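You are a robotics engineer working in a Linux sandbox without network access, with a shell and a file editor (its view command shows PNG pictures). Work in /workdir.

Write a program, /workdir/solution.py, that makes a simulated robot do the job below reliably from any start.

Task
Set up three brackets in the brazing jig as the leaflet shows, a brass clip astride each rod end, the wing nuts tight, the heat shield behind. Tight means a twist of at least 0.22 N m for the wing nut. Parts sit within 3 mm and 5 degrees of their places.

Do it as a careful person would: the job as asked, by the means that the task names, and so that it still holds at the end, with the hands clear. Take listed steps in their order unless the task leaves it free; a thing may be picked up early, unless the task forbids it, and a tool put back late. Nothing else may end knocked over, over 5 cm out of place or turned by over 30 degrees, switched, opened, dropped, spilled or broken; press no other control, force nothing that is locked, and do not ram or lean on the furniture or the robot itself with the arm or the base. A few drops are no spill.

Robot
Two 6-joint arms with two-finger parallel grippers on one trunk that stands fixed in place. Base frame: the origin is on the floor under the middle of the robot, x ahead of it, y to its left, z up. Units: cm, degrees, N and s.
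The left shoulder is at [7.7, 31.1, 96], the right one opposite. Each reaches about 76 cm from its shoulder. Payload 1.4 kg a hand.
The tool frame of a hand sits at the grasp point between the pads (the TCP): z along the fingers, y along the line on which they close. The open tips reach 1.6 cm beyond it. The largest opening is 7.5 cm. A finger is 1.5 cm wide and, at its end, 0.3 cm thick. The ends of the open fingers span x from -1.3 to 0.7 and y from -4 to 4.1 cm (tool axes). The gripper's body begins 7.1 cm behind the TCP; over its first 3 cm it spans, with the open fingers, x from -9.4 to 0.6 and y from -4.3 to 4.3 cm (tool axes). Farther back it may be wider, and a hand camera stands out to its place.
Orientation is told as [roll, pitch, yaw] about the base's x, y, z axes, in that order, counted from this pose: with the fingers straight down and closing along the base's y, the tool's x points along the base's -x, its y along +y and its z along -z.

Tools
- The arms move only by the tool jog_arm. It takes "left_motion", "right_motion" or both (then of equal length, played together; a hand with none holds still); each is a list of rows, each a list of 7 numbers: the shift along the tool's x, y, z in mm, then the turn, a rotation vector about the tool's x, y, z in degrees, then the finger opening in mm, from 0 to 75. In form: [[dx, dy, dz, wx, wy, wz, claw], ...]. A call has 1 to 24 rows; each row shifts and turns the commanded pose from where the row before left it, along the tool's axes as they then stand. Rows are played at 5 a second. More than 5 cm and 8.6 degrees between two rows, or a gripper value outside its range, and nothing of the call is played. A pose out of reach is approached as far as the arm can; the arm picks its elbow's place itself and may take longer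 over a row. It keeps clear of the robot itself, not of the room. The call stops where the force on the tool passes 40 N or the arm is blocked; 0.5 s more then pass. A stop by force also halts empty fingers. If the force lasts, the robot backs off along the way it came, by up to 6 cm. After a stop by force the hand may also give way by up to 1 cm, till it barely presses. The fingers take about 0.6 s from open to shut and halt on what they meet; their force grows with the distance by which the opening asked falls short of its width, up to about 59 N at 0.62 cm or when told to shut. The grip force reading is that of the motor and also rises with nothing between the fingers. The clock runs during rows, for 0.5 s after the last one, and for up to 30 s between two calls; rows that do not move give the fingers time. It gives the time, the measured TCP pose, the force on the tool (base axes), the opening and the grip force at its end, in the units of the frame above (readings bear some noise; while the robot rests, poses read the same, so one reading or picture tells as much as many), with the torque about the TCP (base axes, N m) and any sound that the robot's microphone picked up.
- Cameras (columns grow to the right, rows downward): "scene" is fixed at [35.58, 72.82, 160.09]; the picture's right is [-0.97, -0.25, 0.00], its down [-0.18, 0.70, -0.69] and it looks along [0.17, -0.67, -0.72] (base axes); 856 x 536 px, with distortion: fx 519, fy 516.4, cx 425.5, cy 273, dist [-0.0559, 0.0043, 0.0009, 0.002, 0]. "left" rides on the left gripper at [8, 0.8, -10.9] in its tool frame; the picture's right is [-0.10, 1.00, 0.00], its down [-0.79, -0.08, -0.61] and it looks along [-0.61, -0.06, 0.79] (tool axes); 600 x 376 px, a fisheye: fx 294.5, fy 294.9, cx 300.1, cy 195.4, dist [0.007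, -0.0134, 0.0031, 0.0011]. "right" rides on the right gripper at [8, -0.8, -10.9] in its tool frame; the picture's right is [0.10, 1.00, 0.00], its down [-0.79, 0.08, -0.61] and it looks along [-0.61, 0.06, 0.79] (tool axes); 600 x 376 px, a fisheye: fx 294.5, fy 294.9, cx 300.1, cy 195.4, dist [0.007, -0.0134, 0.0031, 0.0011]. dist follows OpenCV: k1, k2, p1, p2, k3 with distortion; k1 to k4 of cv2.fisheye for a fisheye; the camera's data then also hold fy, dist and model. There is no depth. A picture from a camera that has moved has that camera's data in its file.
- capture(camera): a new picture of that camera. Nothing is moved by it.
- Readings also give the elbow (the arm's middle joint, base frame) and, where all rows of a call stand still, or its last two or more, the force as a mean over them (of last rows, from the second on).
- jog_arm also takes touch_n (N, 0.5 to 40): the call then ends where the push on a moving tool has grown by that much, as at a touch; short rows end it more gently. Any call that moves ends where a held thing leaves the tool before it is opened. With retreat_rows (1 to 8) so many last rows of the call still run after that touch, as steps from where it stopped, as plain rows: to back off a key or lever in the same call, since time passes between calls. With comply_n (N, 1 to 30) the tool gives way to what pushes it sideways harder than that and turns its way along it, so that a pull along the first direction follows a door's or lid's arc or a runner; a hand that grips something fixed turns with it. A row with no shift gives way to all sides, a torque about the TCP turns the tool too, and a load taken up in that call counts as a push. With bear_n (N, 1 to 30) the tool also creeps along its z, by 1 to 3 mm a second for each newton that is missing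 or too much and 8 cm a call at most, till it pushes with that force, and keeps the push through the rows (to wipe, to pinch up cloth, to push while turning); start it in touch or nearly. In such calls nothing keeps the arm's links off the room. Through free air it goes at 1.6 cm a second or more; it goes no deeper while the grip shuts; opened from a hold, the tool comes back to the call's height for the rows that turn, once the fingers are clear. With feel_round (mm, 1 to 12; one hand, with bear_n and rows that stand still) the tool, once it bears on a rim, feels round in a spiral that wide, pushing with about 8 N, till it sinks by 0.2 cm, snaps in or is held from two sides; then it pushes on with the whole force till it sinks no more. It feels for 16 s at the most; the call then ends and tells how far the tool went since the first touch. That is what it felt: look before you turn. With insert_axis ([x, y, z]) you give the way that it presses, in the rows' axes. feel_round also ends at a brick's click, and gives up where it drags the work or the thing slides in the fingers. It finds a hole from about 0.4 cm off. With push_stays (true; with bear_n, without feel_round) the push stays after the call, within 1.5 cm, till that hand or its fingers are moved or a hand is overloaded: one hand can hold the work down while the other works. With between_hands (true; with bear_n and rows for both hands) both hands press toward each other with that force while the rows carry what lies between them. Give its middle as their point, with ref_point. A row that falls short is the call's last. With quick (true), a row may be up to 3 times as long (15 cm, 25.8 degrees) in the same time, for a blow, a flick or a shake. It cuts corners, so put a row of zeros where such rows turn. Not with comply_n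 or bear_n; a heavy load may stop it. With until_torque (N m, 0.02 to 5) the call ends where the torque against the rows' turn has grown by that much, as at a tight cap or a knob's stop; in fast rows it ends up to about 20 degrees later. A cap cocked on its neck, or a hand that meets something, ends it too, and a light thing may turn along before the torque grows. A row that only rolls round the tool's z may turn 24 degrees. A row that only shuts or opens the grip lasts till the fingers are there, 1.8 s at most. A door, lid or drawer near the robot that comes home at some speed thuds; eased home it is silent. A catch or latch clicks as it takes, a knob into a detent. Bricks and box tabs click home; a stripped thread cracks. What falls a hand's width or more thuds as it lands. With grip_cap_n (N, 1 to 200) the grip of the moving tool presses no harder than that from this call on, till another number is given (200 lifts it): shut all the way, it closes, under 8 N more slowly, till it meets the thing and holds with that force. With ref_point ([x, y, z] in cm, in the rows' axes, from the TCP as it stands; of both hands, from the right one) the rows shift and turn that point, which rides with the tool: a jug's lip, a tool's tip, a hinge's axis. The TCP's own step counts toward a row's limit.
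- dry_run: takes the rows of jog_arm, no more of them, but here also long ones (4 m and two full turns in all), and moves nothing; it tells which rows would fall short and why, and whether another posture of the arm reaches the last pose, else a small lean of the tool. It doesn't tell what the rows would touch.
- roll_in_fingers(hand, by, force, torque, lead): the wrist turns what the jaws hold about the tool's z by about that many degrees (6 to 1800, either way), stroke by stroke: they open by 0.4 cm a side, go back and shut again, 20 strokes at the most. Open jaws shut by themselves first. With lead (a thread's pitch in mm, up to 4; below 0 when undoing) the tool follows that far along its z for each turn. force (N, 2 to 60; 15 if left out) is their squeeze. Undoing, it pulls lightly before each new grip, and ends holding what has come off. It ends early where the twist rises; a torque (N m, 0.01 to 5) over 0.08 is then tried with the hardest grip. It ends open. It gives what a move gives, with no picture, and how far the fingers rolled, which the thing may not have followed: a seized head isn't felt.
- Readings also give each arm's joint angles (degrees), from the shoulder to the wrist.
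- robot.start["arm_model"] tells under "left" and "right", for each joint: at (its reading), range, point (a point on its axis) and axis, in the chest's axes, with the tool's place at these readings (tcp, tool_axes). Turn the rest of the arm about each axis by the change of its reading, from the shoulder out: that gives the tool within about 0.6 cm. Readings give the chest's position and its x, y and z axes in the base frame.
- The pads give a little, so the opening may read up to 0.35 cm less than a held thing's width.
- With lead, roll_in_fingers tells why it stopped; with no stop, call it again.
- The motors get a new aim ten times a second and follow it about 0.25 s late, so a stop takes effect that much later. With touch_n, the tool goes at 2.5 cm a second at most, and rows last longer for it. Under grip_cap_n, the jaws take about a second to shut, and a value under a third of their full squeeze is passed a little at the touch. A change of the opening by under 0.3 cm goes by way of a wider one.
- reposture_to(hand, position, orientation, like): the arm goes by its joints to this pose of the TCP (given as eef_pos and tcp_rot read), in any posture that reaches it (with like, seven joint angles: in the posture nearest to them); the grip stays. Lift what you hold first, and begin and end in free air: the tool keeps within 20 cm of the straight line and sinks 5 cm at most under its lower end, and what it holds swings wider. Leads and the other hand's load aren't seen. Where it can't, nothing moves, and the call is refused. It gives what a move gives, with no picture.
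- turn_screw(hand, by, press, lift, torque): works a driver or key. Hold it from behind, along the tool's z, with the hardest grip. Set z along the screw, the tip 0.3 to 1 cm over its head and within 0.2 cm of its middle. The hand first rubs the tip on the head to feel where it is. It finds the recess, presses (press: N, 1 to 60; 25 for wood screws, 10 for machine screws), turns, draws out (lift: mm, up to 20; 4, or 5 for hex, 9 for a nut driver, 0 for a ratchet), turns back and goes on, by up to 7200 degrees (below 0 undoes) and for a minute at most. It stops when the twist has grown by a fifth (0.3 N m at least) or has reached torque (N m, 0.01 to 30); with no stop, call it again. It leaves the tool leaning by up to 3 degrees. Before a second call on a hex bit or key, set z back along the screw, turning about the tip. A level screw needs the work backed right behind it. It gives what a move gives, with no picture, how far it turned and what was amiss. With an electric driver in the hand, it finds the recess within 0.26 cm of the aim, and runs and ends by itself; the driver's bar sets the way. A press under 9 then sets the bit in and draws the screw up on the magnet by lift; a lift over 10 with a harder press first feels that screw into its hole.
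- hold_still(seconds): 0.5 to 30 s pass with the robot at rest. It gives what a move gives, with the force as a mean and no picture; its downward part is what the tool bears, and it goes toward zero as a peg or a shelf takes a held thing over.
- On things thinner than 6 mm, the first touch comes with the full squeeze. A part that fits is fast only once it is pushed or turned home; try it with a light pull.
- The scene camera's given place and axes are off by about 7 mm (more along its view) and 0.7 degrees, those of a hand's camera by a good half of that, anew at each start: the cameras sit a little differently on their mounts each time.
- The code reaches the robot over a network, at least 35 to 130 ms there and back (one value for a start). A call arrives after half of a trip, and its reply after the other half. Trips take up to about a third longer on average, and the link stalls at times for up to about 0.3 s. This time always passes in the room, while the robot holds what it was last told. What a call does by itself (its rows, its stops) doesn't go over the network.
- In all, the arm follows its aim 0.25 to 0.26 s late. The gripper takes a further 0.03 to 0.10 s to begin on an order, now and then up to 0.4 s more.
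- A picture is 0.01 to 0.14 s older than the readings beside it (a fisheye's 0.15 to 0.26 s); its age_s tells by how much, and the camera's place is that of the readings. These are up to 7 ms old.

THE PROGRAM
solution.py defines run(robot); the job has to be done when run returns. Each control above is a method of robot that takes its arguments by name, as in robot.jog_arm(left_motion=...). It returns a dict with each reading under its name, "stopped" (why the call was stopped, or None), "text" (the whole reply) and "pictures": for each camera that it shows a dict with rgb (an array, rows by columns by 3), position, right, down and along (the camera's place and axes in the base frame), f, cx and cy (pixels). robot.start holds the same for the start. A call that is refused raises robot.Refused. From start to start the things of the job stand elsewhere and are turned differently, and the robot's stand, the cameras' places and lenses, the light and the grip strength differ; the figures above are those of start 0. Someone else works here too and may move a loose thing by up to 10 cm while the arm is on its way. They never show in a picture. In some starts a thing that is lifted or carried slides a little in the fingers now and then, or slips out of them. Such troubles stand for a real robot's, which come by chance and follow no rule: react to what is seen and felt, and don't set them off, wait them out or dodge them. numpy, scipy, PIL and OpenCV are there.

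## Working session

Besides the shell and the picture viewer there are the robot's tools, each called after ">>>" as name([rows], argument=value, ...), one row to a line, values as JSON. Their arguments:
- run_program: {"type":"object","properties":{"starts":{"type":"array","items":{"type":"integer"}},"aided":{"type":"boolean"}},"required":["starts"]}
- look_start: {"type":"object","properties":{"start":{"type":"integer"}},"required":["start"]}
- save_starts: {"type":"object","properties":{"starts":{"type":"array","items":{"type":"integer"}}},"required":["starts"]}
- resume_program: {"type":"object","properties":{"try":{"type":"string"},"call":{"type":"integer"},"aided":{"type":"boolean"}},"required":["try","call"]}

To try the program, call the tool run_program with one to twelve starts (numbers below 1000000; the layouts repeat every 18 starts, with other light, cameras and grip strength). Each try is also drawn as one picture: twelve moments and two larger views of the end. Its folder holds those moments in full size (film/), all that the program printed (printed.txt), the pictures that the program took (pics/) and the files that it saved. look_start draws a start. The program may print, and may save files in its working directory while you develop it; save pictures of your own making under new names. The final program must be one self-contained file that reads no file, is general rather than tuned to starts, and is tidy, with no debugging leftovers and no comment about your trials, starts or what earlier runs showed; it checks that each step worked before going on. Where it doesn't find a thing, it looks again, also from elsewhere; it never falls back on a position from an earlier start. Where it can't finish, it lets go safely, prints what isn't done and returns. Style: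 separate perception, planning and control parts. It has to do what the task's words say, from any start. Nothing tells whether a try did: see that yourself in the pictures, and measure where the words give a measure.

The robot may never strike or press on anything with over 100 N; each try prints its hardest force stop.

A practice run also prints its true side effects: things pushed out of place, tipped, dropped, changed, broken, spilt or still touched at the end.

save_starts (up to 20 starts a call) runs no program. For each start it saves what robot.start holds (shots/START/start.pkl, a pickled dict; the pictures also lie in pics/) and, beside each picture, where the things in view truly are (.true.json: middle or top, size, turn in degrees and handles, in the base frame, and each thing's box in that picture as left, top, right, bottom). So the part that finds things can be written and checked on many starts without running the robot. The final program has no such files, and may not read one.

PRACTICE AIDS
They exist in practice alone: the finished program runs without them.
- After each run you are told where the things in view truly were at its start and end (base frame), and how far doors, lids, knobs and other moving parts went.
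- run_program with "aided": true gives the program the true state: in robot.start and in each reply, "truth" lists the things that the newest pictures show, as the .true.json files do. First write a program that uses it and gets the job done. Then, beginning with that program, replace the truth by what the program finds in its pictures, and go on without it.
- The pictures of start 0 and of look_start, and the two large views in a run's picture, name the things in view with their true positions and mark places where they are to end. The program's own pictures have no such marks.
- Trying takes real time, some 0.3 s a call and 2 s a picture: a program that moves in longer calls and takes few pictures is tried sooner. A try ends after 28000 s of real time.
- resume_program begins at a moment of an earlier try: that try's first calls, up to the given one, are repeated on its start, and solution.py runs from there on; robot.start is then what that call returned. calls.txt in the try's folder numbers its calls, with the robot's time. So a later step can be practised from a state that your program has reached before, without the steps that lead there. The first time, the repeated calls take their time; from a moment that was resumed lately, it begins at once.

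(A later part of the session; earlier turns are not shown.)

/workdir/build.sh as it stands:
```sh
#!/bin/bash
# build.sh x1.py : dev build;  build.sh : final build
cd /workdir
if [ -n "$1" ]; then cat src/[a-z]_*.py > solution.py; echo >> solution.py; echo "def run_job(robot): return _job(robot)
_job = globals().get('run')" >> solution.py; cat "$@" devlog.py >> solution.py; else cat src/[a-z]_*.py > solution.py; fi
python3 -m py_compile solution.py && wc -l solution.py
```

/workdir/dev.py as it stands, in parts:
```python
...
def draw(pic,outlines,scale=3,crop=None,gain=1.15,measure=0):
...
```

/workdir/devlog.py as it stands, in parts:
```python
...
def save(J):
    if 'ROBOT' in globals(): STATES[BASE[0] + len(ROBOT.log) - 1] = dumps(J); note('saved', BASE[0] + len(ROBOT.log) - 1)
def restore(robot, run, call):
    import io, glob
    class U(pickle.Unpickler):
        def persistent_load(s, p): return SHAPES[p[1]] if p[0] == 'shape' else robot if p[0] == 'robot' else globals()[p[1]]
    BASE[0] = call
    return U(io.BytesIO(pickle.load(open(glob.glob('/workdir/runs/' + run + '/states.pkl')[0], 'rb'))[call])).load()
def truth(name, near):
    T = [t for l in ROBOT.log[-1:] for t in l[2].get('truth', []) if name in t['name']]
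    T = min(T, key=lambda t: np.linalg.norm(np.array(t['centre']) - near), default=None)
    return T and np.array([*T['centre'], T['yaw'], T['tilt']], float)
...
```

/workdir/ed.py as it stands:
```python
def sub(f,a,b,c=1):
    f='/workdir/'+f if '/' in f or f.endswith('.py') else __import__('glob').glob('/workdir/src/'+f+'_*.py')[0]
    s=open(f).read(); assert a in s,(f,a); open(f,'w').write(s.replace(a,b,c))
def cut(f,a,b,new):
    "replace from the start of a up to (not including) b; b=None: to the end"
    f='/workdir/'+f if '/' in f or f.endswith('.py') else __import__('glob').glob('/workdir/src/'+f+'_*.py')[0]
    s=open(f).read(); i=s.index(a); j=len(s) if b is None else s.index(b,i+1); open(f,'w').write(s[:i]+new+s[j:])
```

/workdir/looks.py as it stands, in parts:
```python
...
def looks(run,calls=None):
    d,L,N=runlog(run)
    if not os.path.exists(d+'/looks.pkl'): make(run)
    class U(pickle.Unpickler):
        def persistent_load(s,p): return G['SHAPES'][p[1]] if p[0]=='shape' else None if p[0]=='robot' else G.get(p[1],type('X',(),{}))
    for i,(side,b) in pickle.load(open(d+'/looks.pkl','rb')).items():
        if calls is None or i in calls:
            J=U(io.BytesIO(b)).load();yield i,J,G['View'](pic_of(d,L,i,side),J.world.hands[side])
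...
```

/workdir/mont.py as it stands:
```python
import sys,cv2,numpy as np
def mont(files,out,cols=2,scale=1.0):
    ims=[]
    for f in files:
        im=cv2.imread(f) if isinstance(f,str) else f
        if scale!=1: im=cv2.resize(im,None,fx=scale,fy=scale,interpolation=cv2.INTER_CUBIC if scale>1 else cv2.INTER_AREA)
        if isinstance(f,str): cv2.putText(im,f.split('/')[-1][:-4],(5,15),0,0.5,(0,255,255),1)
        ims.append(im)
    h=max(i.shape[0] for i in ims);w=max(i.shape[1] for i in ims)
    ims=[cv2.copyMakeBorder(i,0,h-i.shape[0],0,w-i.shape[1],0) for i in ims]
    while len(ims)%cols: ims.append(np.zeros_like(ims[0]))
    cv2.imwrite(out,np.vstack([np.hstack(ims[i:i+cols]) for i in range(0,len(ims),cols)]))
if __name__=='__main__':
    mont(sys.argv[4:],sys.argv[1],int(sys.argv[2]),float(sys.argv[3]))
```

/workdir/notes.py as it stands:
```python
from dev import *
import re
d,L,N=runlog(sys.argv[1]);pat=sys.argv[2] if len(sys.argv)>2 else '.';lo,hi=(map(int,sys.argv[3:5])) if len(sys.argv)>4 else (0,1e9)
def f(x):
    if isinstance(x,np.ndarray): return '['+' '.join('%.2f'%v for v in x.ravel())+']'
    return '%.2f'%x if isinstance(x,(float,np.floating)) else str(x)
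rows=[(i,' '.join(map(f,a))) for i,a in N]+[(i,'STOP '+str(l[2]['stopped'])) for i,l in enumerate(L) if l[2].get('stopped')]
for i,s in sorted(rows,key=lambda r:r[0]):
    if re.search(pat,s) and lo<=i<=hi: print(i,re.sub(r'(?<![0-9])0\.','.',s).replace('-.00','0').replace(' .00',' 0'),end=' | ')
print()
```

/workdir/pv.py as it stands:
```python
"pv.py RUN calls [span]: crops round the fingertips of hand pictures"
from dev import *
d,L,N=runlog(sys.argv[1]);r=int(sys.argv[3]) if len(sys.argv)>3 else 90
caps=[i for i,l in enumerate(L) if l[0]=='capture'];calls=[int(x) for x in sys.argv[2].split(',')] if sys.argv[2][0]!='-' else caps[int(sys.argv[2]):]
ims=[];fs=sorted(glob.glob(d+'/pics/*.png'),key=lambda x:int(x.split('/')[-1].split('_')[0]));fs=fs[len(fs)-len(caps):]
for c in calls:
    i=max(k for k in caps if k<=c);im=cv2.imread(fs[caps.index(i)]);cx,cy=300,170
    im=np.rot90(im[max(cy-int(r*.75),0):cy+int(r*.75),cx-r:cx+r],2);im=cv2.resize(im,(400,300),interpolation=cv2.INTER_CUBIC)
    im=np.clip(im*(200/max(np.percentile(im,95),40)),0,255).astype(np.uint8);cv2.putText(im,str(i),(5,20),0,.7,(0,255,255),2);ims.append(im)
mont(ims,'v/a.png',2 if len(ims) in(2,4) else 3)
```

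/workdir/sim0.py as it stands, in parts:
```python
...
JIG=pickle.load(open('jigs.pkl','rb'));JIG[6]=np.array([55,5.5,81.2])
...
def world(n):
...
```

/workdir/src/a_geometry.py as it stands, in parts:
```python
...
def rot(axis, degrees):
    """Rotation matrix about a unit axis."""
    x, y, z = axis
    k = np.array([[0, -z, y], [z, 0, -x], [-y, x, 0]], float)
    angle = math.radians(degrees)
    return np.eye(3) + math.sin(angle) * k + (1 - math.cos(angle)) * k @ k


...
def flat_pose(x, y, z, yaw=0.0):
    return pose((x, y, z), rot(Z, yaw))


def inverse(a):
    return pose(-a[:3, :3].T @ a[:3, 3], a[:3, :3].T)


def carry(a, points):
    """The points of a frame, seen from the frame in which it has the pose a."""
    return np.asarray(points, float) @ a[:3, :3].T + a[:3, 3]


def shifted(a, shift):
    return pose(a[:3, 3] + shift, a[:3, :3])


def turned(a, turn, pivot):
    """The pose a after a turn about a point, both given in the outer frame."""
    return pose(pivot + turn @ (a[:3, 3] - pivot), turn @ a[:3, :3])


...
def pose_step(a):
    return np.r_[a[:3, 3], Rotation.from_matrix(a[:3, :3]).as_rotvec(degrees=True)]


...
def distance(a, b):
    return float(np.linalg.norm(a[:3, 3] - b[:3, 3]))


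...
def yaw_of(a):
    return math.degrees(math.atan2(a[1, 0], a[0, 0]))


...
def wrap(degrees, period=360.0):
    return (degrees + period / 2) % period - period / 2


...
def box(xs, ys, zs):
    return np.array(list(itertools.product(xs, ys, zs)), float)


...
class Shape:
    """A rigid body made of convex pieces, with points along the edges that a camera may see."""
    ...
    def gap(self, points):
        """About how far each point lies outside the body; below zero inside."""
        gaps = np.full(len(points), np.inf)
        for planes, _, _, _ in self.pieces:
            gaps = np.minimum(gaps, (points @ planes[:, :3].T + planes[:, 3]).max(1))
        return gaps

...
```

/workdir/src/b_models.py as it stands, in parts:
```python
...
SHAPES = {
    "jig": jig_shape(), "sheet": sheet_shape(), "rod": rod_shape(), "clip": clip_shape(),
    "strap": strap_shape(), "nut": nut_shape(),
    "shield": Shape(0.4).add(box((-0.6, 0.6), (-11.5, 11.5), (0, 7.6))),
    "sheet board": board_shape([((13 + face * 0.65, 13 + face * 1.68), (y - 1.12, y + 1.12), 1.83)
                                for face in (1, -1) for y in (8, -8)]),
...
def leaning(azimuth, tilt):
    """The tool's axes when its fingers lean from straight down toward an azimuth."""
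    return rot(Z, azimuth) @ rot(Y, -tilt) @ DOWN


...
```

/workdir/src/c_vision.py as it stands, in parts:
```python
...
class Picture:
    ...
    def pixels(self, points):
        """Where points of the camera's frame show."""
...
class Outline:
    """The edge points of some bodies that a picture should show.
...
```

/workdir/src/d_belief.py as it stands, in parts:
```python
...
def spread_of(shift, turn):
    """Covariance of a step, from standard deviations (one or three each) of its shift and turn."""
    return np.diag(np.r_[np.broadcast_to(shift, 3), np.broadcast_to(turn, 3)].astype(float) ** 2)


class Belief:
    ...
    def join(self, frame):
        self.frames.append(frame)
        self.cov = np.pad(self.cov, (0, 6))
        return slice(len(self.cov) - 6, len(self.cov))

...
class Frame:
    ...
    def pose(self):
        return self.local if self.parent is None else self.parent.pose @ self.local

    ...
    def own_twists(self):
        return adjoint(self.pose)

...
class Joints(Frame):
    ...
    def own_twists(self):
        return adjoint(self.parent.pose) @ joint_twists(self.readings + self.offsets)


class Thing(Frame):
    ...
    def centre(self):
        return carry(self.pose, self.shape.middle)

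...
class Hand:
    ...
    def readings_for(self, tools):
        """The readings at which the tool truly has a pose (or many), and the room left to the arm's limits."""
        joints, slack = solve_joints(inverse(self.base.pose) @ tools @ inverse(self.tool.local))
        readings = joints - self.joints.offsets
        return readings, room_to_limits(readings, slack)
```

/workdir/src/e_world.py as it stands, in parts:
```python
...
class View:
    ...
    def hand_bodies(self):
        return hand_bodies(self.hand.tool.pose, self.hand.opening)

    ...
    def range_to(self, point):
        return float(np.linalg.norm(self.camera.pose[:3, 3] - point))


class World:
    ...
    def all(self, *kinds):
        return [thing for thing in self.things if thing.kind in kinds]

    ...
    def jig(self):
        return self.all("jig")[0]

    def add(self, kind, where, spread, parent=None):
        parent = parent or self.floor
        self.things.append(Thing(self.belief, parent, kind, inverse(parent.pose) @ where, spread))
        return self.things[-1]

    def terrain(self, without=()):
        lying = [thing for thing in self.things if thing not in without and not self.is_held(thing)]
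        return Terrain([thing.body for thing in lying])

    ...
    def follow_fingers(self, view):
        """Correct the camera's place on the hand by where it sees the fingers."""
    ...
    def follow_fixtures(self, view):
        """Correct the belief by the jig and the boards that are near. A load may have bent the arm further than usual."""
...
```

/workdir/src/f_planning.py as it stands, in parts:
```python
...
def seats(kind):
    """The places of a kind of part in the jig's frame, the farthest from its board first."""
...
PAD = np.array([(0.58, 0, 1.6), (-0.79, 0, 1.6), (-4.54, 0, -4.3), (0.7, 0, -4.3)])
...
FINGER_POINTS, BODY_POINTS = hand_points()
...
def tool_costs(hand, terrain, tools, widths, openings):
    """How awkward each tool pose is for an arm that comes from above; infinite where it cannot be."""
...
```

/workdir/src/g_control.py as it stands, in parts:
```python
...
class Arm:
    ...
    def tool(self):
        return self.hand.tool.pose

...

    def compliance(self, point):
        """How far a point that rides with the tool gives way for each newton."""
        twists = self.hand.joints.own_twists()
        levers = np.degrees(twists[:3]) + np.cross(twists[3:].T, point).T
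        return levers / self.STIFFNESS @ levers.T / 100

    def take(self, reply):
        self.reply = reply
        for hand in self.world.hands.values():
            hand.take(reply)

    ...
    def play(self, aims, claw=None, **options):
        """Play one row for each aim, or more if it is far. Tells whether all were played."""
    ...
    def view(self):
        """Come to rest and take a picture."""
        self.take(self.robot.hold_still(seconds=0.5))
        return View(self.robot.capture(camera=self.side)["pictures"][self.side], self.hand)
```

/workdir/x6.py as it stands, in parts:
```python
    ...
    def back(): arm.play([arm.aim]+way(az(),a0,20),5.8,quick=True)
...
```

View /workdir/v/a.png

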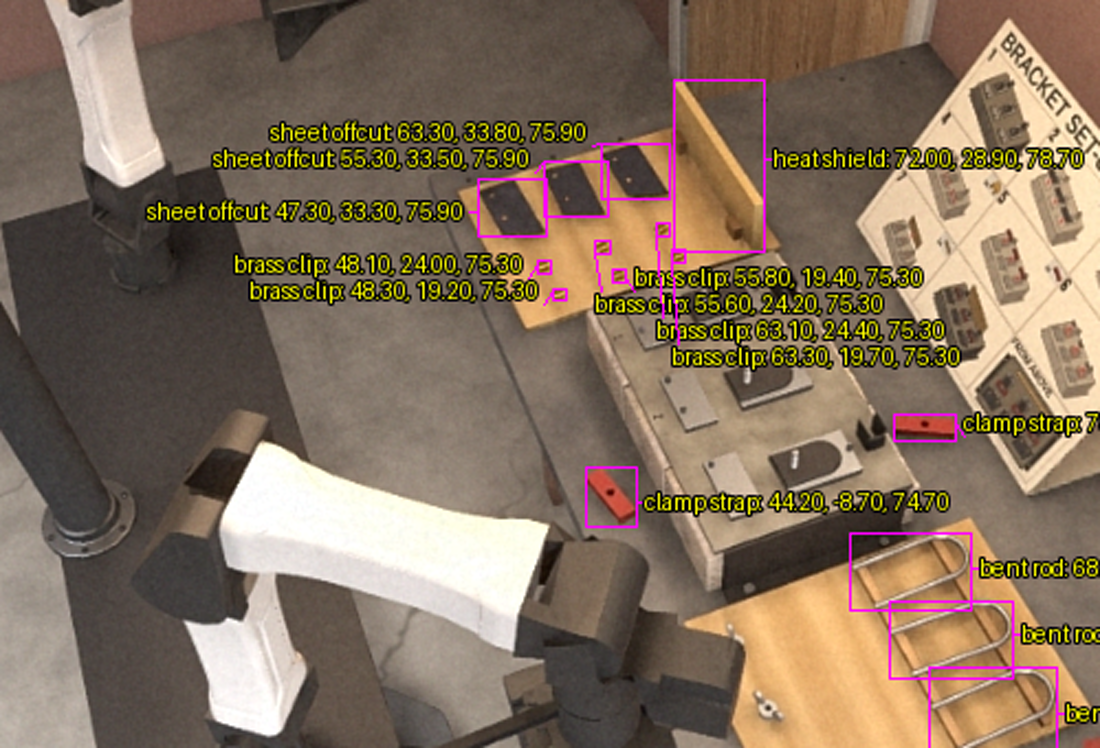

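```bash
cd /workdir
cat > t17.py <<'E'
from sim0 import *
def grip_at(axis,azimuth,tilt):
    axes=leaning(azimuth,tilt);t=math.tan(math.radians(tilt))
    return pose(axis+.45*Z-min(.25*(1/t-t),.6)*rot(Z,azimuth)@X-axes@PAD[0],axes)
az=np.arange(-150,151,5)
for n in range(18):
    W=world(n);W.things=[t for t in W.things if t.kind in('jig','sheet board','rod board','shield')]
    for k in('sheet','rod','clip','strap','nut'):
        for s in seats(k): W.add(k,W.jig.pose@s,spread_of(0,0))
    txt='%2d %s'%(n,JIG[n][:2])
    for nut in W.all('nut'):
        T=W.terrain([nut]);txt+=' |'
        for side,hand in W.hands.items():
            best=(0,0,0)
            for tilt in range(15,60,5):
                tools=np.array([grip_at(nut.pose[:3,3],a,tilt) for a in az]);ok=np.isfinite(tool_costs(hand,T,tools,np.full(len(az),1.7),np.full(len(az),5.5)))&(hand.readings_for(tools)[1]>3)
                for good,run in itertools.groupby(zip(ok,az),lambda p:p[0]):
                    run=[a for _,a in run]
                    if good and min(run[-1]-run[0],180)>best[0]: best=(min(run[-1]-run[0],180),tilt,run[0])
            txt+=' %s%d@%d'%(side[0],*best[:2])
    print(txt)
E
python3 t17.py
cat > t18.py <<'E'
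from sim0 import *
def G(g,alpha,depth=2.0):
    R=rot(X,alpha)@leaning(90*FL,0);return pose(np.array((0,g,7.6))+R[:,2]*(depth-1.6),R)
W=world(0);h=W.hands['left']
for FL in (1,-1):
  print('flip',FL,G(9,-60)[:3,0])
  for a in (-30,-45,-55,-65,-75):
    print(a,'max src x',[max([x for x in np.arange(50,75,.5) if min(h.readings_for(flat_pose(x,y,z)@G(9,a))[1] for z in(74.9,77.5))>2],default=0) for y in (20,28,36,44)],end=' lean: ')
    for n in range(18):
        d=flat_pose(*JIG[n][:2],81.2)@flat_pose(9,0,1.8)
        print(next((l for l in range(0,60,2) if min(h.readings_for(shifted(turned(d,rot(Y,-l),d[:3,3]),z*Z)@G(9,a))[1] for z in(0,2))>2),'X'),end=' ')
    print()
print([tuple(world(n).all('shield')[0].centre[:2].round().astype(int).tolist())+(round(wrap(yaw_of(world(n).all('shield')[0].pose),180)),) for n in range(18)])
E
python3 t18.py
```

```text
 0 [61.3  -3.15] | l120@55 r60@55 | l85@55 r105@55 | l0@0 r130@55
 1 [55.7   3.15] | l155@35 r65@55 | l135@55 r115@55 | l95@55 r145@50
 2 [46.6 -4.2] | l180@15 r135@45 | l150@40 r180@15 | l110@55 r180@15
 3 [50.1 -4.9] | l180@15 r130@55 | l135@55 r165@25 | l90@55 r180@15
 4 [ 55.35 -10.5 ] | l130@55 r125@55 | l90@55 r150@50 | l0@0 r180@15
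 5 [58.85 -4.55] | l125@50 r90@55 | l95@55 r120@50 | l10@55 r140@45
 6 [55.   5.5] | l165@25 r55@55 | l140@50 r110@55 | l110@55 r140@45
 7 [56.4  -4.55] | l140@55 r100@55 | l110@55 r135@55 | l45@55 r150@30
 8 [50.1 -4.9] | l180@15 r130@55 | l135@55 r165@25 | l90@55 r180@15
 9 [50.45 -6.65] | l160@25 r135@55 | l130@55 r175@15 | l75@55 r180@15
10 [59.9  -5.95] | l120@55 r85@55 | l85@55 r120@55 | l0@0 r135@45
11 [55.7  -0.35] | l150@45 r90@55 | l125@55 r125@55 | l80@55 r150@40
12 [56.4 -1.4] | l145@50 r85@55 | l115@50 r125@55 | l70@55 r150@50
13 [53.25  5.6 ] | l180@15 r70@55 | l145@35 r120@55 | l115@50 r150@55
14 [61.65 -7.  ] | l110@55 r75@55 | l65@55 r115@55 | l0@0 r130@55
15 [ 60.6 -11.9] | l100@55 r105@55 | l45@55 r125@50 | l0@0 r140@55
16 [60.25 -4.55] | l120@55 r80@55 | l85@55 r120@55 | l0@0 r135@55
17 [56.75 10.15] | l160@30 r0@0 | l145@55 r85@55 | l115@55 r125@55
flip 1 [-0.   -0.5   0.87]
-30 max src x [np.float64(56.0), np.float64(52.5), 0, 0] lean: 32 18 0 8 22 26 16 22 8 10 30 18 20 12 34 36 30 20 
-45 max src x [np.float64(54.5), 0, 0, 0] lean: 32 18 0 4 20 26 16 20 4 6 30 18 20 12 34 34 30 22 
-55 max src x [np.float64(52.5), 0, 0, 0] lean: 34 18 0 2 18 26 18 20 2 2 30 18 20 12 36 36 32 26 
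-65 max src x [0, 0, 0, 0] lean: 38 20 0 0 24 28 20 20 0 2 34 18 20 14 42 40 34 30 
-75 max src x [0, 0, 0, 0] lean: 48 22 26 28 42 32 24 18 28 34 40 18 20 18 56 56 40 42 
flip -1 [-0.    0.5  -0.87]
-30 max src x [np.float64(56.5), np.float64(54.5), 0, 0] lean: 32 20 8 14 28 30 18 24 14 16 32 22 22 14 36 40 32 20 
-45 max src x [np.float64(55.5), 0, 0, 0] lean: 30 18 2 10 22 26 16 22 10 10 28 18 20 12 32 34 28 20 
-55 max src x [np.float64(53.5), 0, 0, 0] lean: 28 16 0 6 20 24 16 18 6 8 26 16 18 12 32 32 28 20 
-65 max src x [0, 0, 0, 0] lean: 28 16 0 2 16 22 16 16 2 2 26 14 16 12 30 30 26 22 
-75 max src x [0, 0, 0, 0] lean: 28 16 0 0 12 20 16 14 0 0 24 12 14 12 30 28 24 26 
[(73, 29, -3), (67, 38, 1), (56, 29, 1), (63, 29, 0), (68, 25, -3), (73, 31, 1), (68, 39, 3), (71, 31, 1), (61, 29, 0), (65, 28, -1), (75, 28, -1), (69, 33, -3), (72, 35, -2), (69, 39, -3), (73, 28, -2), (71, 23, 1), (72, 29, 2), (71, 45, -1)]
```

```bash
cd /workdir; cat > t18.py <<'E'
from sim0 import *
def G(g,alpha,FL,depth):
    R=rot(X,alpha)@leaning(90*FL,0);p=PAD@R.T;return pose(np.array((0,g,7.6-depth))-p[p[:,2].argmin()]*(0,1,1),R)
S=SHAPES['shield']
BP=np.r_[BODY_POINTS,box(np.linspace(-9.4,.9,12),(0,),(-6.8,-9,-12,-15,-18)),box(np.linspace(8,10.3,3),(0,),np.linspace(-13.5,-10,3))]
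for n in (14,10,0,15,17,7,4,1,3,2):
    W=world(n);h=W.hands['left'];sh=W.all('shield')[0];src=flat_pose(*sh.pose[:3,3],wrap(yaw_of(sh.pose),180));d=W.jig.pose@flat_pose(9,0,1.8);res=[]
    for g,a,FL in itertools.product(range(-10,11,2),range(-75,76,5),(1,-1)):
        T=G(g,a,FL,1.8)
        if S.gap(carry(T,BP)).min()<.5 or carry(T,BP)[:,2].min()<1.5: continue
        dr=np.arange(0,18,.5);ok=np.minimum(*[h.readings_for(np.array([shifted(src,(-x,0,z))@T for x in dr]))[1] for z in(0,2.5)])>2
        ls=np.arange(0,50,2);ok2=np.minimum(*[h.readings_for(np.array([shifted(turned(d,rot(Y,-l),d[:3,3]),z*Z)@T for l in ls]))[1] for z in(0,2)])>2
        if ok.any() and ok2.any(): res.append((dr[ok.argmax()],ls[ok2.argmax()],g,a,FL))
    res.sort();front=[]
    for r in res:
        if not front or r[1]<front[-1][1]: front.append(r)
    print(n,'src %.0f,%.0f'%tuple(src[:2,3]),' '.join('%.1f/%d(g%d a%d%s)'%(*r[:4],'+-'[r[4]<0]) for r in front))
E
python3 t18.py
```

```text
14 src 73,28 16.0/46(g-4 a-25+) 16.5/42(g0 a-20+) 17.0/40(g2 a-20+) 17.5/38(g8 a-5+)
10 src 75,28 17.5/44(g-6 a-25+)
0 src 73,29 15.5/46(g-8 a-25+) 16.0/42(g-6 a-30+) 16.5/40(g-4 a-40-) 17.0/38(g-2 a-25+) 17.5/36(g0 a-25+)
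15 src 71,23 13.5/44(g0 a-30+) 14.0/40(g4 a-25+) 14.5/38(g4 a-45-) 15.0/36(g8 a-25+) 16.0/34(g8 a-35+)
17 src 71,45 12.5/42(g4 a30-) 13.0/36(g8 a30-) 13.5/34(g8 a25-) 14.0/32(g4 a15-) 14.5/30(g6 a15-) 15.5/28(g2 a20+) 16.5/26(g-10 a-20+) 17.0/24(g-10 a-25+)
7 src 71,31 13.0/36(g-8 a-30+) 13.5/32(g-6 a-30+) 14.0/30(g-4 a-30+) 14.5/28(g-2 a-30+) 15.0/26(g0 a-30+) 16.0/24(g4 a-25+)
4 src 68,25 10.0/44(g-6 a-30+) 10.5/38(g-4 a-40-) 11.0/34(g-2 a-45-) 11.5/30(g0 a-45-) 12.0/28(g2 a-30+) 12.5/26(g2 a-35+) 13.0/24(g4 a-35+) 14.5/22(g8 a-30+) 16.5/20(g6 a-45+)
1 src 67,38 8.5/42(g10 a30-) 9.0/38(g10 a25-) 9.5/34(g8 a15-) 10.0/30(g-10 a-20+) 10.5/28(g-10 a-30+) 11.0/26(g-8 a-30+) 11.5/24(g-4 a-20+) 13.0/22(g-4 a-30+) 15.0/20(g0 a-30+)
3 src 63,29 5.0/48(g-10 a-30+) 5.5/26(g-8 a-40-) 6.0/20(g-4 a-40-) 6.5/18(g-2 a-40-) 7.0/16(g-2 a-45-) 7.5/14(g2 a-25+) 8.0/12(g2 a-30+) 8.5/10(g2 a-35+) 9.5/8(g2 a-40+) 10.5/6(g2 a-45+) 14.0/4(g4 a-50+) 16.5/2(g4 a-55+)
2 src 56,29 0.0/8(g-2 a-45-) 0.5/4(g2 a-30+) 1.0/2(g2 a-35+) 2.0/0(g2 a-40+)
```

```bash
cd /workdir; python3 notes.py 025_start10 saved; ls runs; cat > t19.py <<'E'
from dev import *
import looks
G=looks.G;globals().update({k:v for k,v in G.items() if k[0]!='_'})
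res={}
for run in('015_start8','015_start0','015_start17'):
    for i,J,v,in ((i,J,v) for i,J,v in looks.looks(run)):
        arm=J.arms[v.hand.side];h=arm.held;pt=h.centre if h else arm.tool[:3,3]
        tw=arm.hand.joints.own_twists();lev=np.degrees(tw[:3])+np.cross(tw[3:].T,pt).T
        s=np.degrees(lev[2]/100/arm.STIFFNESS);d=arm.aim-arm.lead-arm.readings;w=1/np.array([.1,.2,.3,.25,.15,.15])**2
        res.setdefault(h.kind if h else 'none',[]).append((s*w)@d/((s*w)@s))
for k,v in res.items(): print(k,len(v),np.percentile(v,[25,50,75]))
E
python3 t19.py
```

```text
17 saved 17 | 26 saved 26 | 
002_start0
003_start8
004_start8
005_start3
005_start8
006_start0
006_start3
006_start5
006_start8
007_start0
007_start8
008_start3
008_start6
009_start16
009_start2
009_start3
009_start9
010_start0
010_start8
011_start8
012_start8
013_start8
014_start8
015_start0
015_start17
015_start8
016_start8
017_start8
018_start8
019_start8
020_start8
021_start8
022_start8
023_start8
024_start8
025_start10
026_start16
none 102 [-0.29  0.    0.32]
sheet 44 [-0.21  0.3   0.61]
rod 32 [0.08 0.23 0.61]
strap 25 [-0.1   0.35  0.78]
clip 8 [-0.16  0.06  0.19]
```

```bash
cd /workdir; python3 - <<'E'
from ed import *
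cut('g','    def compliance(','    def take(','''    def levers(self, point):
        """For each joint a column: how far a radian moves a point that rides with the tool."""
        twists = self.hand.joints.own_twists()
        return np.degrees(twists[:3]) + np.cross(twists[3:].T, point).T

    def sag(self, point):
        """By how many degrees the joints give way for each newton that bears down on a point."""
        return -np.degrees(self.levers(point)[2] / 100 / self.STIFFNESS)

''')
E
cat > x8.py <<'E'
def main(robot):
    J=restore(robot,'025_start10',26);W=J.world;S=J.scout;arm=J.arms['left'];sh=W.all('shield')[0];hand=arm.hand;t0=arm.tool
    def say(s):
        print(s,'w%.2f F%.0f'%(hand.opening,arm.reply['left_grip_force']),arm.tool[:3,3]-t0[:3,3],pose_step(inverse(t0)@arm.tool)[3:],arm.reply['stopped'] or '',arm.reply.get('sound') or '')
    def see():
        v=arm.view();print('   truth',truth('shield',sh.centre),truth('sheet',sh.centre))
    see();arm.play([arm.aim]*2,0,grip_cap_n=12);arm.play([arm.aim]*5);say('shut');see()
    start=arm.tool;load=.5;risen=0;c=sh.centre;arm.lead=np.sign(hand.readings_for(shifted(start,Z))[0]-arm.readings)*arm.LAG
    for k in range(9):
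        want=min(max(risen,0)+.5,3.5);sag=arm.sag(c+risen*Z)
        arm.play([hand.readings_for(shifted(start,want*Z))[0]+arm.lead-load*sag]*2)
        risen=arm.tool[2,3]-start[2,3];load+=.7*(want-risen)/-(arm.levers(c)[2]@np.radians(sag));say('up L%.2f'%load)
        if k%3==2: see()
    save(J)
    arm.take(robot.hold_still(seconds=15));say('wait');see()
    arm.play([arm.aim]*4,0,grip_cap_n=200);say('hard');see()
    arm.take(robot.hold_still(seconds=20));say('wait');see()
E
./build.sh x8.py
```

```text
1836 solution.py
```

>>> resume_program(try="025_start10", call=26, aided=true)

```text
start 10: the program ran to its end; ended at 104 s after 30 calls; force stops 0; side effects: none; picture: runs/027_start10/film.png
truly, at the start (base frame, cm): sheet offcut middle [50.6, 33.6, 75.9], turned -89.0 degrees; bent rod middle [67.5, -30.4, 76.2], turned -89.0 degrees; clamp strap middle [43.0, -19.1, 74.7], turned 42.0 degrees; brass clip middle [50.9, 24.3, 75.3], turned -91.0 degrees; brass clip middle [50.9, 19.5, 75.3], turned -98.0 degrees; sheet offcut middle [58.5, 33.5, 75.9], turned -94.0 degrees; bent rod middle [67.5, -38.6, 76.2], turned -92.0 degrees; clamp strap middle [48.3, -53.2, 75.2], turned 38.0 degrees; sheet offcut middle [66.6, 33.4, 75.9], turned -90.0 degrees; bent rod middle [67.5, -46.8, 76.2], turned -88.0 degrees; clamp strap middle [56.8, -42.9, 75.6], turned 128.0 degrees; heat shield middle [75.0, 28.2, 78.7], turned -91.0 degrees; wing nut middle [47.6, -31.1, 75.9], turned -90.0 degrees; wing nut middle [47.6, -38.6, 75.9], turned -70.0 degrees; wing nut middle [45.7, -46.1, 75.9], turned -130.0 degrees; rod board middle [60.1, -38.6, 74.9], turned -90.0 degrees
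truly, at the end (base frame, cm): sheet offcut middle [50.5, 33.6, 75.9], turned -89.0 degrees; bent rod middle [67.5, -30.4, 76.2], turned -89.0 degrees; clamp strap middle [43.0, -19.1, 74.7], turned 42.0 degrees; brass clip middle [50.9, 24.3, 75.3], turned -91.0 degrees; brass clip middle [50.8, 19.5, 75.3], turned -98.0 degrees; sheet offcut middle [58.5, 33.5, 75.9], turned -94.0 degrees; bent rod middle [67.5, -38.6, 76.2], turned -92.0 degrees; clamp strap middle [48.3, -53.2, 75.2], turned 38.0 degrees; brass clip middle [58.4, 24.2, 75.3], turned -84.0 degrees; sheet offcut middle [66.5, 33.4, 75.9], turned -90.0 degrees; bent rod middle [67.5, -46.8, 76.2], turned -88.0 degrees; clamp strap middle [56.8, -42.9, 75.6], turned 128.0 degrees; brass clip middle [65.9, 24.1, 75.3], turned -77.0 degrees; brass clip middle [65.8, 19.3, 75.3], turned -84.0 degrees; heat shield middle [75.0, 28.2, 78.7], turned -91.0 degrees; wing nut middle [47.6, -31.1, 75.9], turned -90.0 degrees
   truth [ 75.   28.2  78.7 -91.    0. ] [ 66.6  33.4  75.9 -90.    0. ]
shut w1.84 F13 [-0.14  0.02  0.17] [-0.28  0.1  -0.37]  
   truth [ 74.8  28.2  78.7 -91.    5. ] [ 66.6  33.4  75.9 -90.    0. ]
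up L0.54 w1.70 F9 [-0.36  0.    0.62] [-1.06  0.23 -0.23]  
up L0.53 w0.78 F0 [-0.36  0.01  1.13] [-0.86  0.31 -0.31] stopped in row 2 (left hand): the held thing left the tool; the commanded pose is now the measured one 
up L0.28 w0.00 F44 [-0.11  0.02  2.01] [-0.05  0.33 -0.17]  
   truth [ 75.   28.2  78.7 -91.    0. ] [ 66.5  33.4  75.9 -90.    0. ]
up L0.05 w0.00 F43 [-0.03  0.02  2.87] [ 0.07  0.34 -0.18]  
up L0.03 w0.00 F44 [-0.13  0.03  3.39] [-0.32  0.34 -0.19]  
up L-0.19 w0.00 F44 [ 0.02 -0.02  4.02] [-0.01  0.35 -0.2 ]  
   truth [ 75.   28.2  78.7 -91.    0. ] [ 66.5  33.4  75.9 -90.    0. ]
up L-0.01 w0.00 F43 [-0.37  0.01  3.39] [-1.11  0.4  -0.26]  
up L0.04 w0.00 F44 [-0.29 -0.02  3.58] [-0.81  0.47 -0.19]  
up L-0.03 w0.00 F44 [-0.18 -0.    3.78] [-0.51  0.34 -0.2 ]  
   truth [ 75.   28.2  78.7 -91.    0. ] [ 66.5  33.4  75.9 -90.    0. ]
wait w0.00 F44 [-0.12 -0.05  4.01] [-0.31  0.41 -0.13]  
   truth [ 75.   28.2  78.7 -91.    0. ] [ 66.5  33.4  75.9 -90.    0. ]
hard w0.00 F44 [-0.11 -0.05  4.03] [-0.2   0.42 -0.13]  
   truth [ 75.   28.2  78.7 -91.    0. ] [ 66.5  33.4  75.9 -90.    0. ]
wait w0.00 F44 [-0.11 -0.02  4.06] [-0.2   0.42 -0.13]  
   truth [ 75.   28.2  78.7 -91.    0. ] [ 66.5  33.4  75.9 -90.    0. ]
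real 82 cpu 0 calls 31
```

```bash
cd /workdir
cat > t18.py <<'E'
from sim0 import *
def G(g,alpha,FL,depth):
    R=rot(X,alpha)@leaning(90*FL,0);p=PAD@R.T;return pose(np.array((0,g,7.6-depth))-p[p[:,2].argmin()]*(0,1,1),R)
ls=np.arange(0,76,1)
def lean(h,w,T,zs,piv):
    ok=np.minimum(*[h.readings_for(np.array([shifted(turned(w@T,rot(w[:3,1],-l),carry(w,piv)),z*Z) for l in ls]))[1] for z in zs])>1.5
    return ls[ok.argmax()] if ok.any() else 99
for n in (14,10,0,15,16,17,7,4,1,3,2):
    W=world(n);h=W.hands['left'];sh=W.all('shield')[0];src=flat_pose(*sh.pose[:3,3],wrap(yaw_of(sh.pose),180));d=W.jig.pose@flat_pose(9,0,1.9);res=[]
    for g,a,FL in ((0,0,1),(0,0,-1),(4,0,1),(4,-15,1),(8,0,1),(8,0,-1),(8,-15,1),(8,-30,1),(8,-30,-1)):
        T=G(g,a,FL,1.2);T2=G(g,a,FL,1.8)
        res.append('%d/%d/%d'%(lean(h,shifted(src,-12*X),T,(0,2.5),(0,0,6.5)),lean(h,d,T2,(0,1.5),(0,0,0)),lean(h,W.jig.pose@flat_pose(9-.2,0,0),T2,(0,1),(0,0,5.8))))
    print('%2d'%n,' '.join('%9s'%r for r in res))
E
python3 t18.py; python3 pv.py 015_start8 -1 >/dev/null; ls runs/015_start8/film | head -20
```

```text
14   9/48/58  10/69/99  10/42/51  13/39/47  12/38/45   9/51/63  16/35/42  23/33/41  14/36/43
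10  14/43/51  14/61/99  15/38/45  17/34/41  16/34/40  13/46/55  20/31/37  28/29/35  18/32/37
 0  10/42/50   9/58/99  11/38/45  14/35/42  13/34/40   9/44/54  18/32/38  26/30/37  16/32/38
15   5/54/67   8/99/99   4/47/57   5/42/52   5/42/50   5/58/99   6/38/45  10/34/43   6/39/46
16   7/42/50   8/59/99   7/37/44   9/34/40   9/34/39   6/44/53  11/31/36  17/29/35  10/31/36
17  14/23/26   7/30/35  18/21/24  26/20/22  23/20/22  12/24/27  33/19/21  53/19/22  74/19/21
 7   4/44/41   4/51/61   5/31/35   7/26/31   7/27/31   4/37/44  10/24/27  17/21/24  10/24/28
 4   0/58/53   0/63/99   0/52/44   0/30/35   0/38/35   0/45/53   1/26/30   6/22/26   2/27/31
 1   0/26/29   0/37/43   1/23/26   5/20/23   5/21/23   0/28/32  10/19/21  20/17/19  62/19/21
 3   0/57/50   0/40/47   0/47/36   0/15/16   0/17/18   0/27/31   0/12/13     0/8/7   0/14/14
 2   0/61/54   0/33/38   0/54/44     0/8/8   0/10/10   0/21/22     0/5/4     0/0/0     0/7/6
00_0s.png
01_29s.png
02_55s.png
03_85s.png
04_108s.png
05_136s.png
06_180s.png
07_226s.png
08_289s.png
09_363s.png
10_449s.png
11_526s.png
```

```bash
cd /workdir; cat > t20.py <<'E'
from dev import *
import looks
G=looks.G;globals().update({k:v for k,v in G.items() if k[0]!='_'})
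ims=[]
for i,J,v in looks.looks('015_start8'):
    W=J.world
    if v.hand.side=='left' and sum(t.seat is not None for t in W.all('sheet'))==3 and len(ims)<2:
        P=W.all('pedestal');px=[v.pixels(p.centre) for p in P]
        k=[j for j in range(len(P)) if px[j][1] and v.range_to(P[j].centre)<24]
        if not k or (ims and i<last+25): continue
        last=i;W.follow_fingers(v);W.follow_fixtures(v);S=Shape().add(SHAPES['pedestal'].corners)
        o=[Outline(v.picture,v.camera.pose,[(S,p.pose) for p in P],v.hand_bodies())];c=px[k[0]][0]
        ims.append(draw(v.picture,o,2.5,(c[0]-120,c[1]-100,c[0]+120,c[1]+100)));print(i,[(inverse(W.all('sheet board')[0].pose)@p.pose)[:3,3] for p in P])
mont(ims,'v/a.png',2)
E
python3 t20.py
```

```text
Traceback (most recent call last):
  File "/workdir/t20.py", line 14, in <module>
    mont(ims,'v/a.png',2)
    ~~~~^^^^^^^^^^^^^^^^^
  File "/workdir/mont.py", line 9, in mont
    h=max(i.shape[0] for i in ims);w=max(i.shape[1] for i in ims)
ValueError: max() iterable argument is empty
```

```bash
cd /workdir; sed -i "s/sum(t.seat is not None for t in W.all('sheet'))==3/sum(t.centre[2]>80 for t in W.all('sheet'))==3/; s/<24\]/<34]/" t20.py; python3 t20.py && echo ok
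```

```text
Traceback (most recent call last):
  File "/workdir/t20.py", line 14, in <module>
    mont(ims,'v/a.png',2)
    ~~~~^^^^^^^^^^^^^^^^^
  File "/workdir/mont.py", line 9, in mont
    h=max(i.shape[0] for i in ims);w=max(i.shape[1] for i in ims)
ValueError: max() iterable argument is empty
```

```bash
cd /workdir; cat > t20.py <<'E'
from dev import *
import looks
G=looks.G;globals().update({k:v for k,v in G.items() if k[0]!='_'})
ims=[];last=-99
for i,J,v in looks.looks('015_start8'):
    W=J.world
    if v.hand.side=='left' and i>40 and len(ims)<4:
        P=[p for p in W.all('pedestal') if all(distance(p.pose,s.pose)>3 for s in W.all('sheet'))];px=[v.pixels(p.centre) for p in P]
        k=[j for j in range(len(P)) if px[j][1] and v.range_to(P[j].centre)<30]
        if not k or i<last+12: continue
        last=i;W.follow_fingers(v);W.follow_fixtures(v);S=Shape().add(SHAPES['pedestal'].corners)
        o=[Outline(v.picture,v.camera.pose,[(S,p.pose) for p in P],v.hand_bodies())];c=px[k[0]][0]
        ims.append(draw(v.picture,o,2.5,(c[0]-100,c[1]-75,c[0]+100,c[1]+75)));print(i,[(inverse(W.all('sheet board')[0].pose)@p.pose)[:3,3] for p in P])
mont(ims,'v/a.png',2)
E
python3 t20.py && echo ok
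```

```text
93 [array([ 4.89, 12.6 ,  0.92]), array([-11.48,   5.17,   0.92])]
119 [array([ 4.89, 12.6 ,  0.92]), array([-3.4 ,  5.17,  0.9 ]), array([-11.48,   5.17,   0.92])]
ok
```

View /workdir/v/a.png

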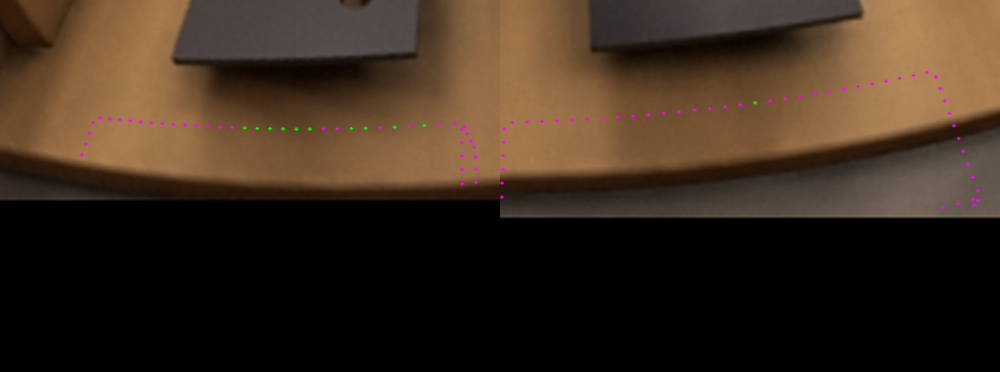

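```bash
cd /workdir; sed -i "s/for p in W.all('pedestal') if all/for p in W.all('pedestal') if p.local[1,3]<9 and all/; s/i>40/i>120/; s/<30\]/<40]/" t20.py; python3 t20.py && echo ok
```

```text
122 [array([-3.4 ,  5.17,  0.9 ]), array([-11.48,   5.17,   0.92])]
298 [array([4.62, 5.18, 0.89]), array([-3.4 ,  5.17,  0.9 ]), array([-11.48,   5.17,   0.92])]
328 [array([4.62, 5.18, 0.89]), array([-3.4 ,  5.17,  0.9 ]), array([-11.48,   5.17,   0.92])]
342 [array([4.62, 5.18, 0.89]), array([-3.4 ,  5.17,  0.9 ]), array([-11.48,   5.17,   0.92])]
ok
```

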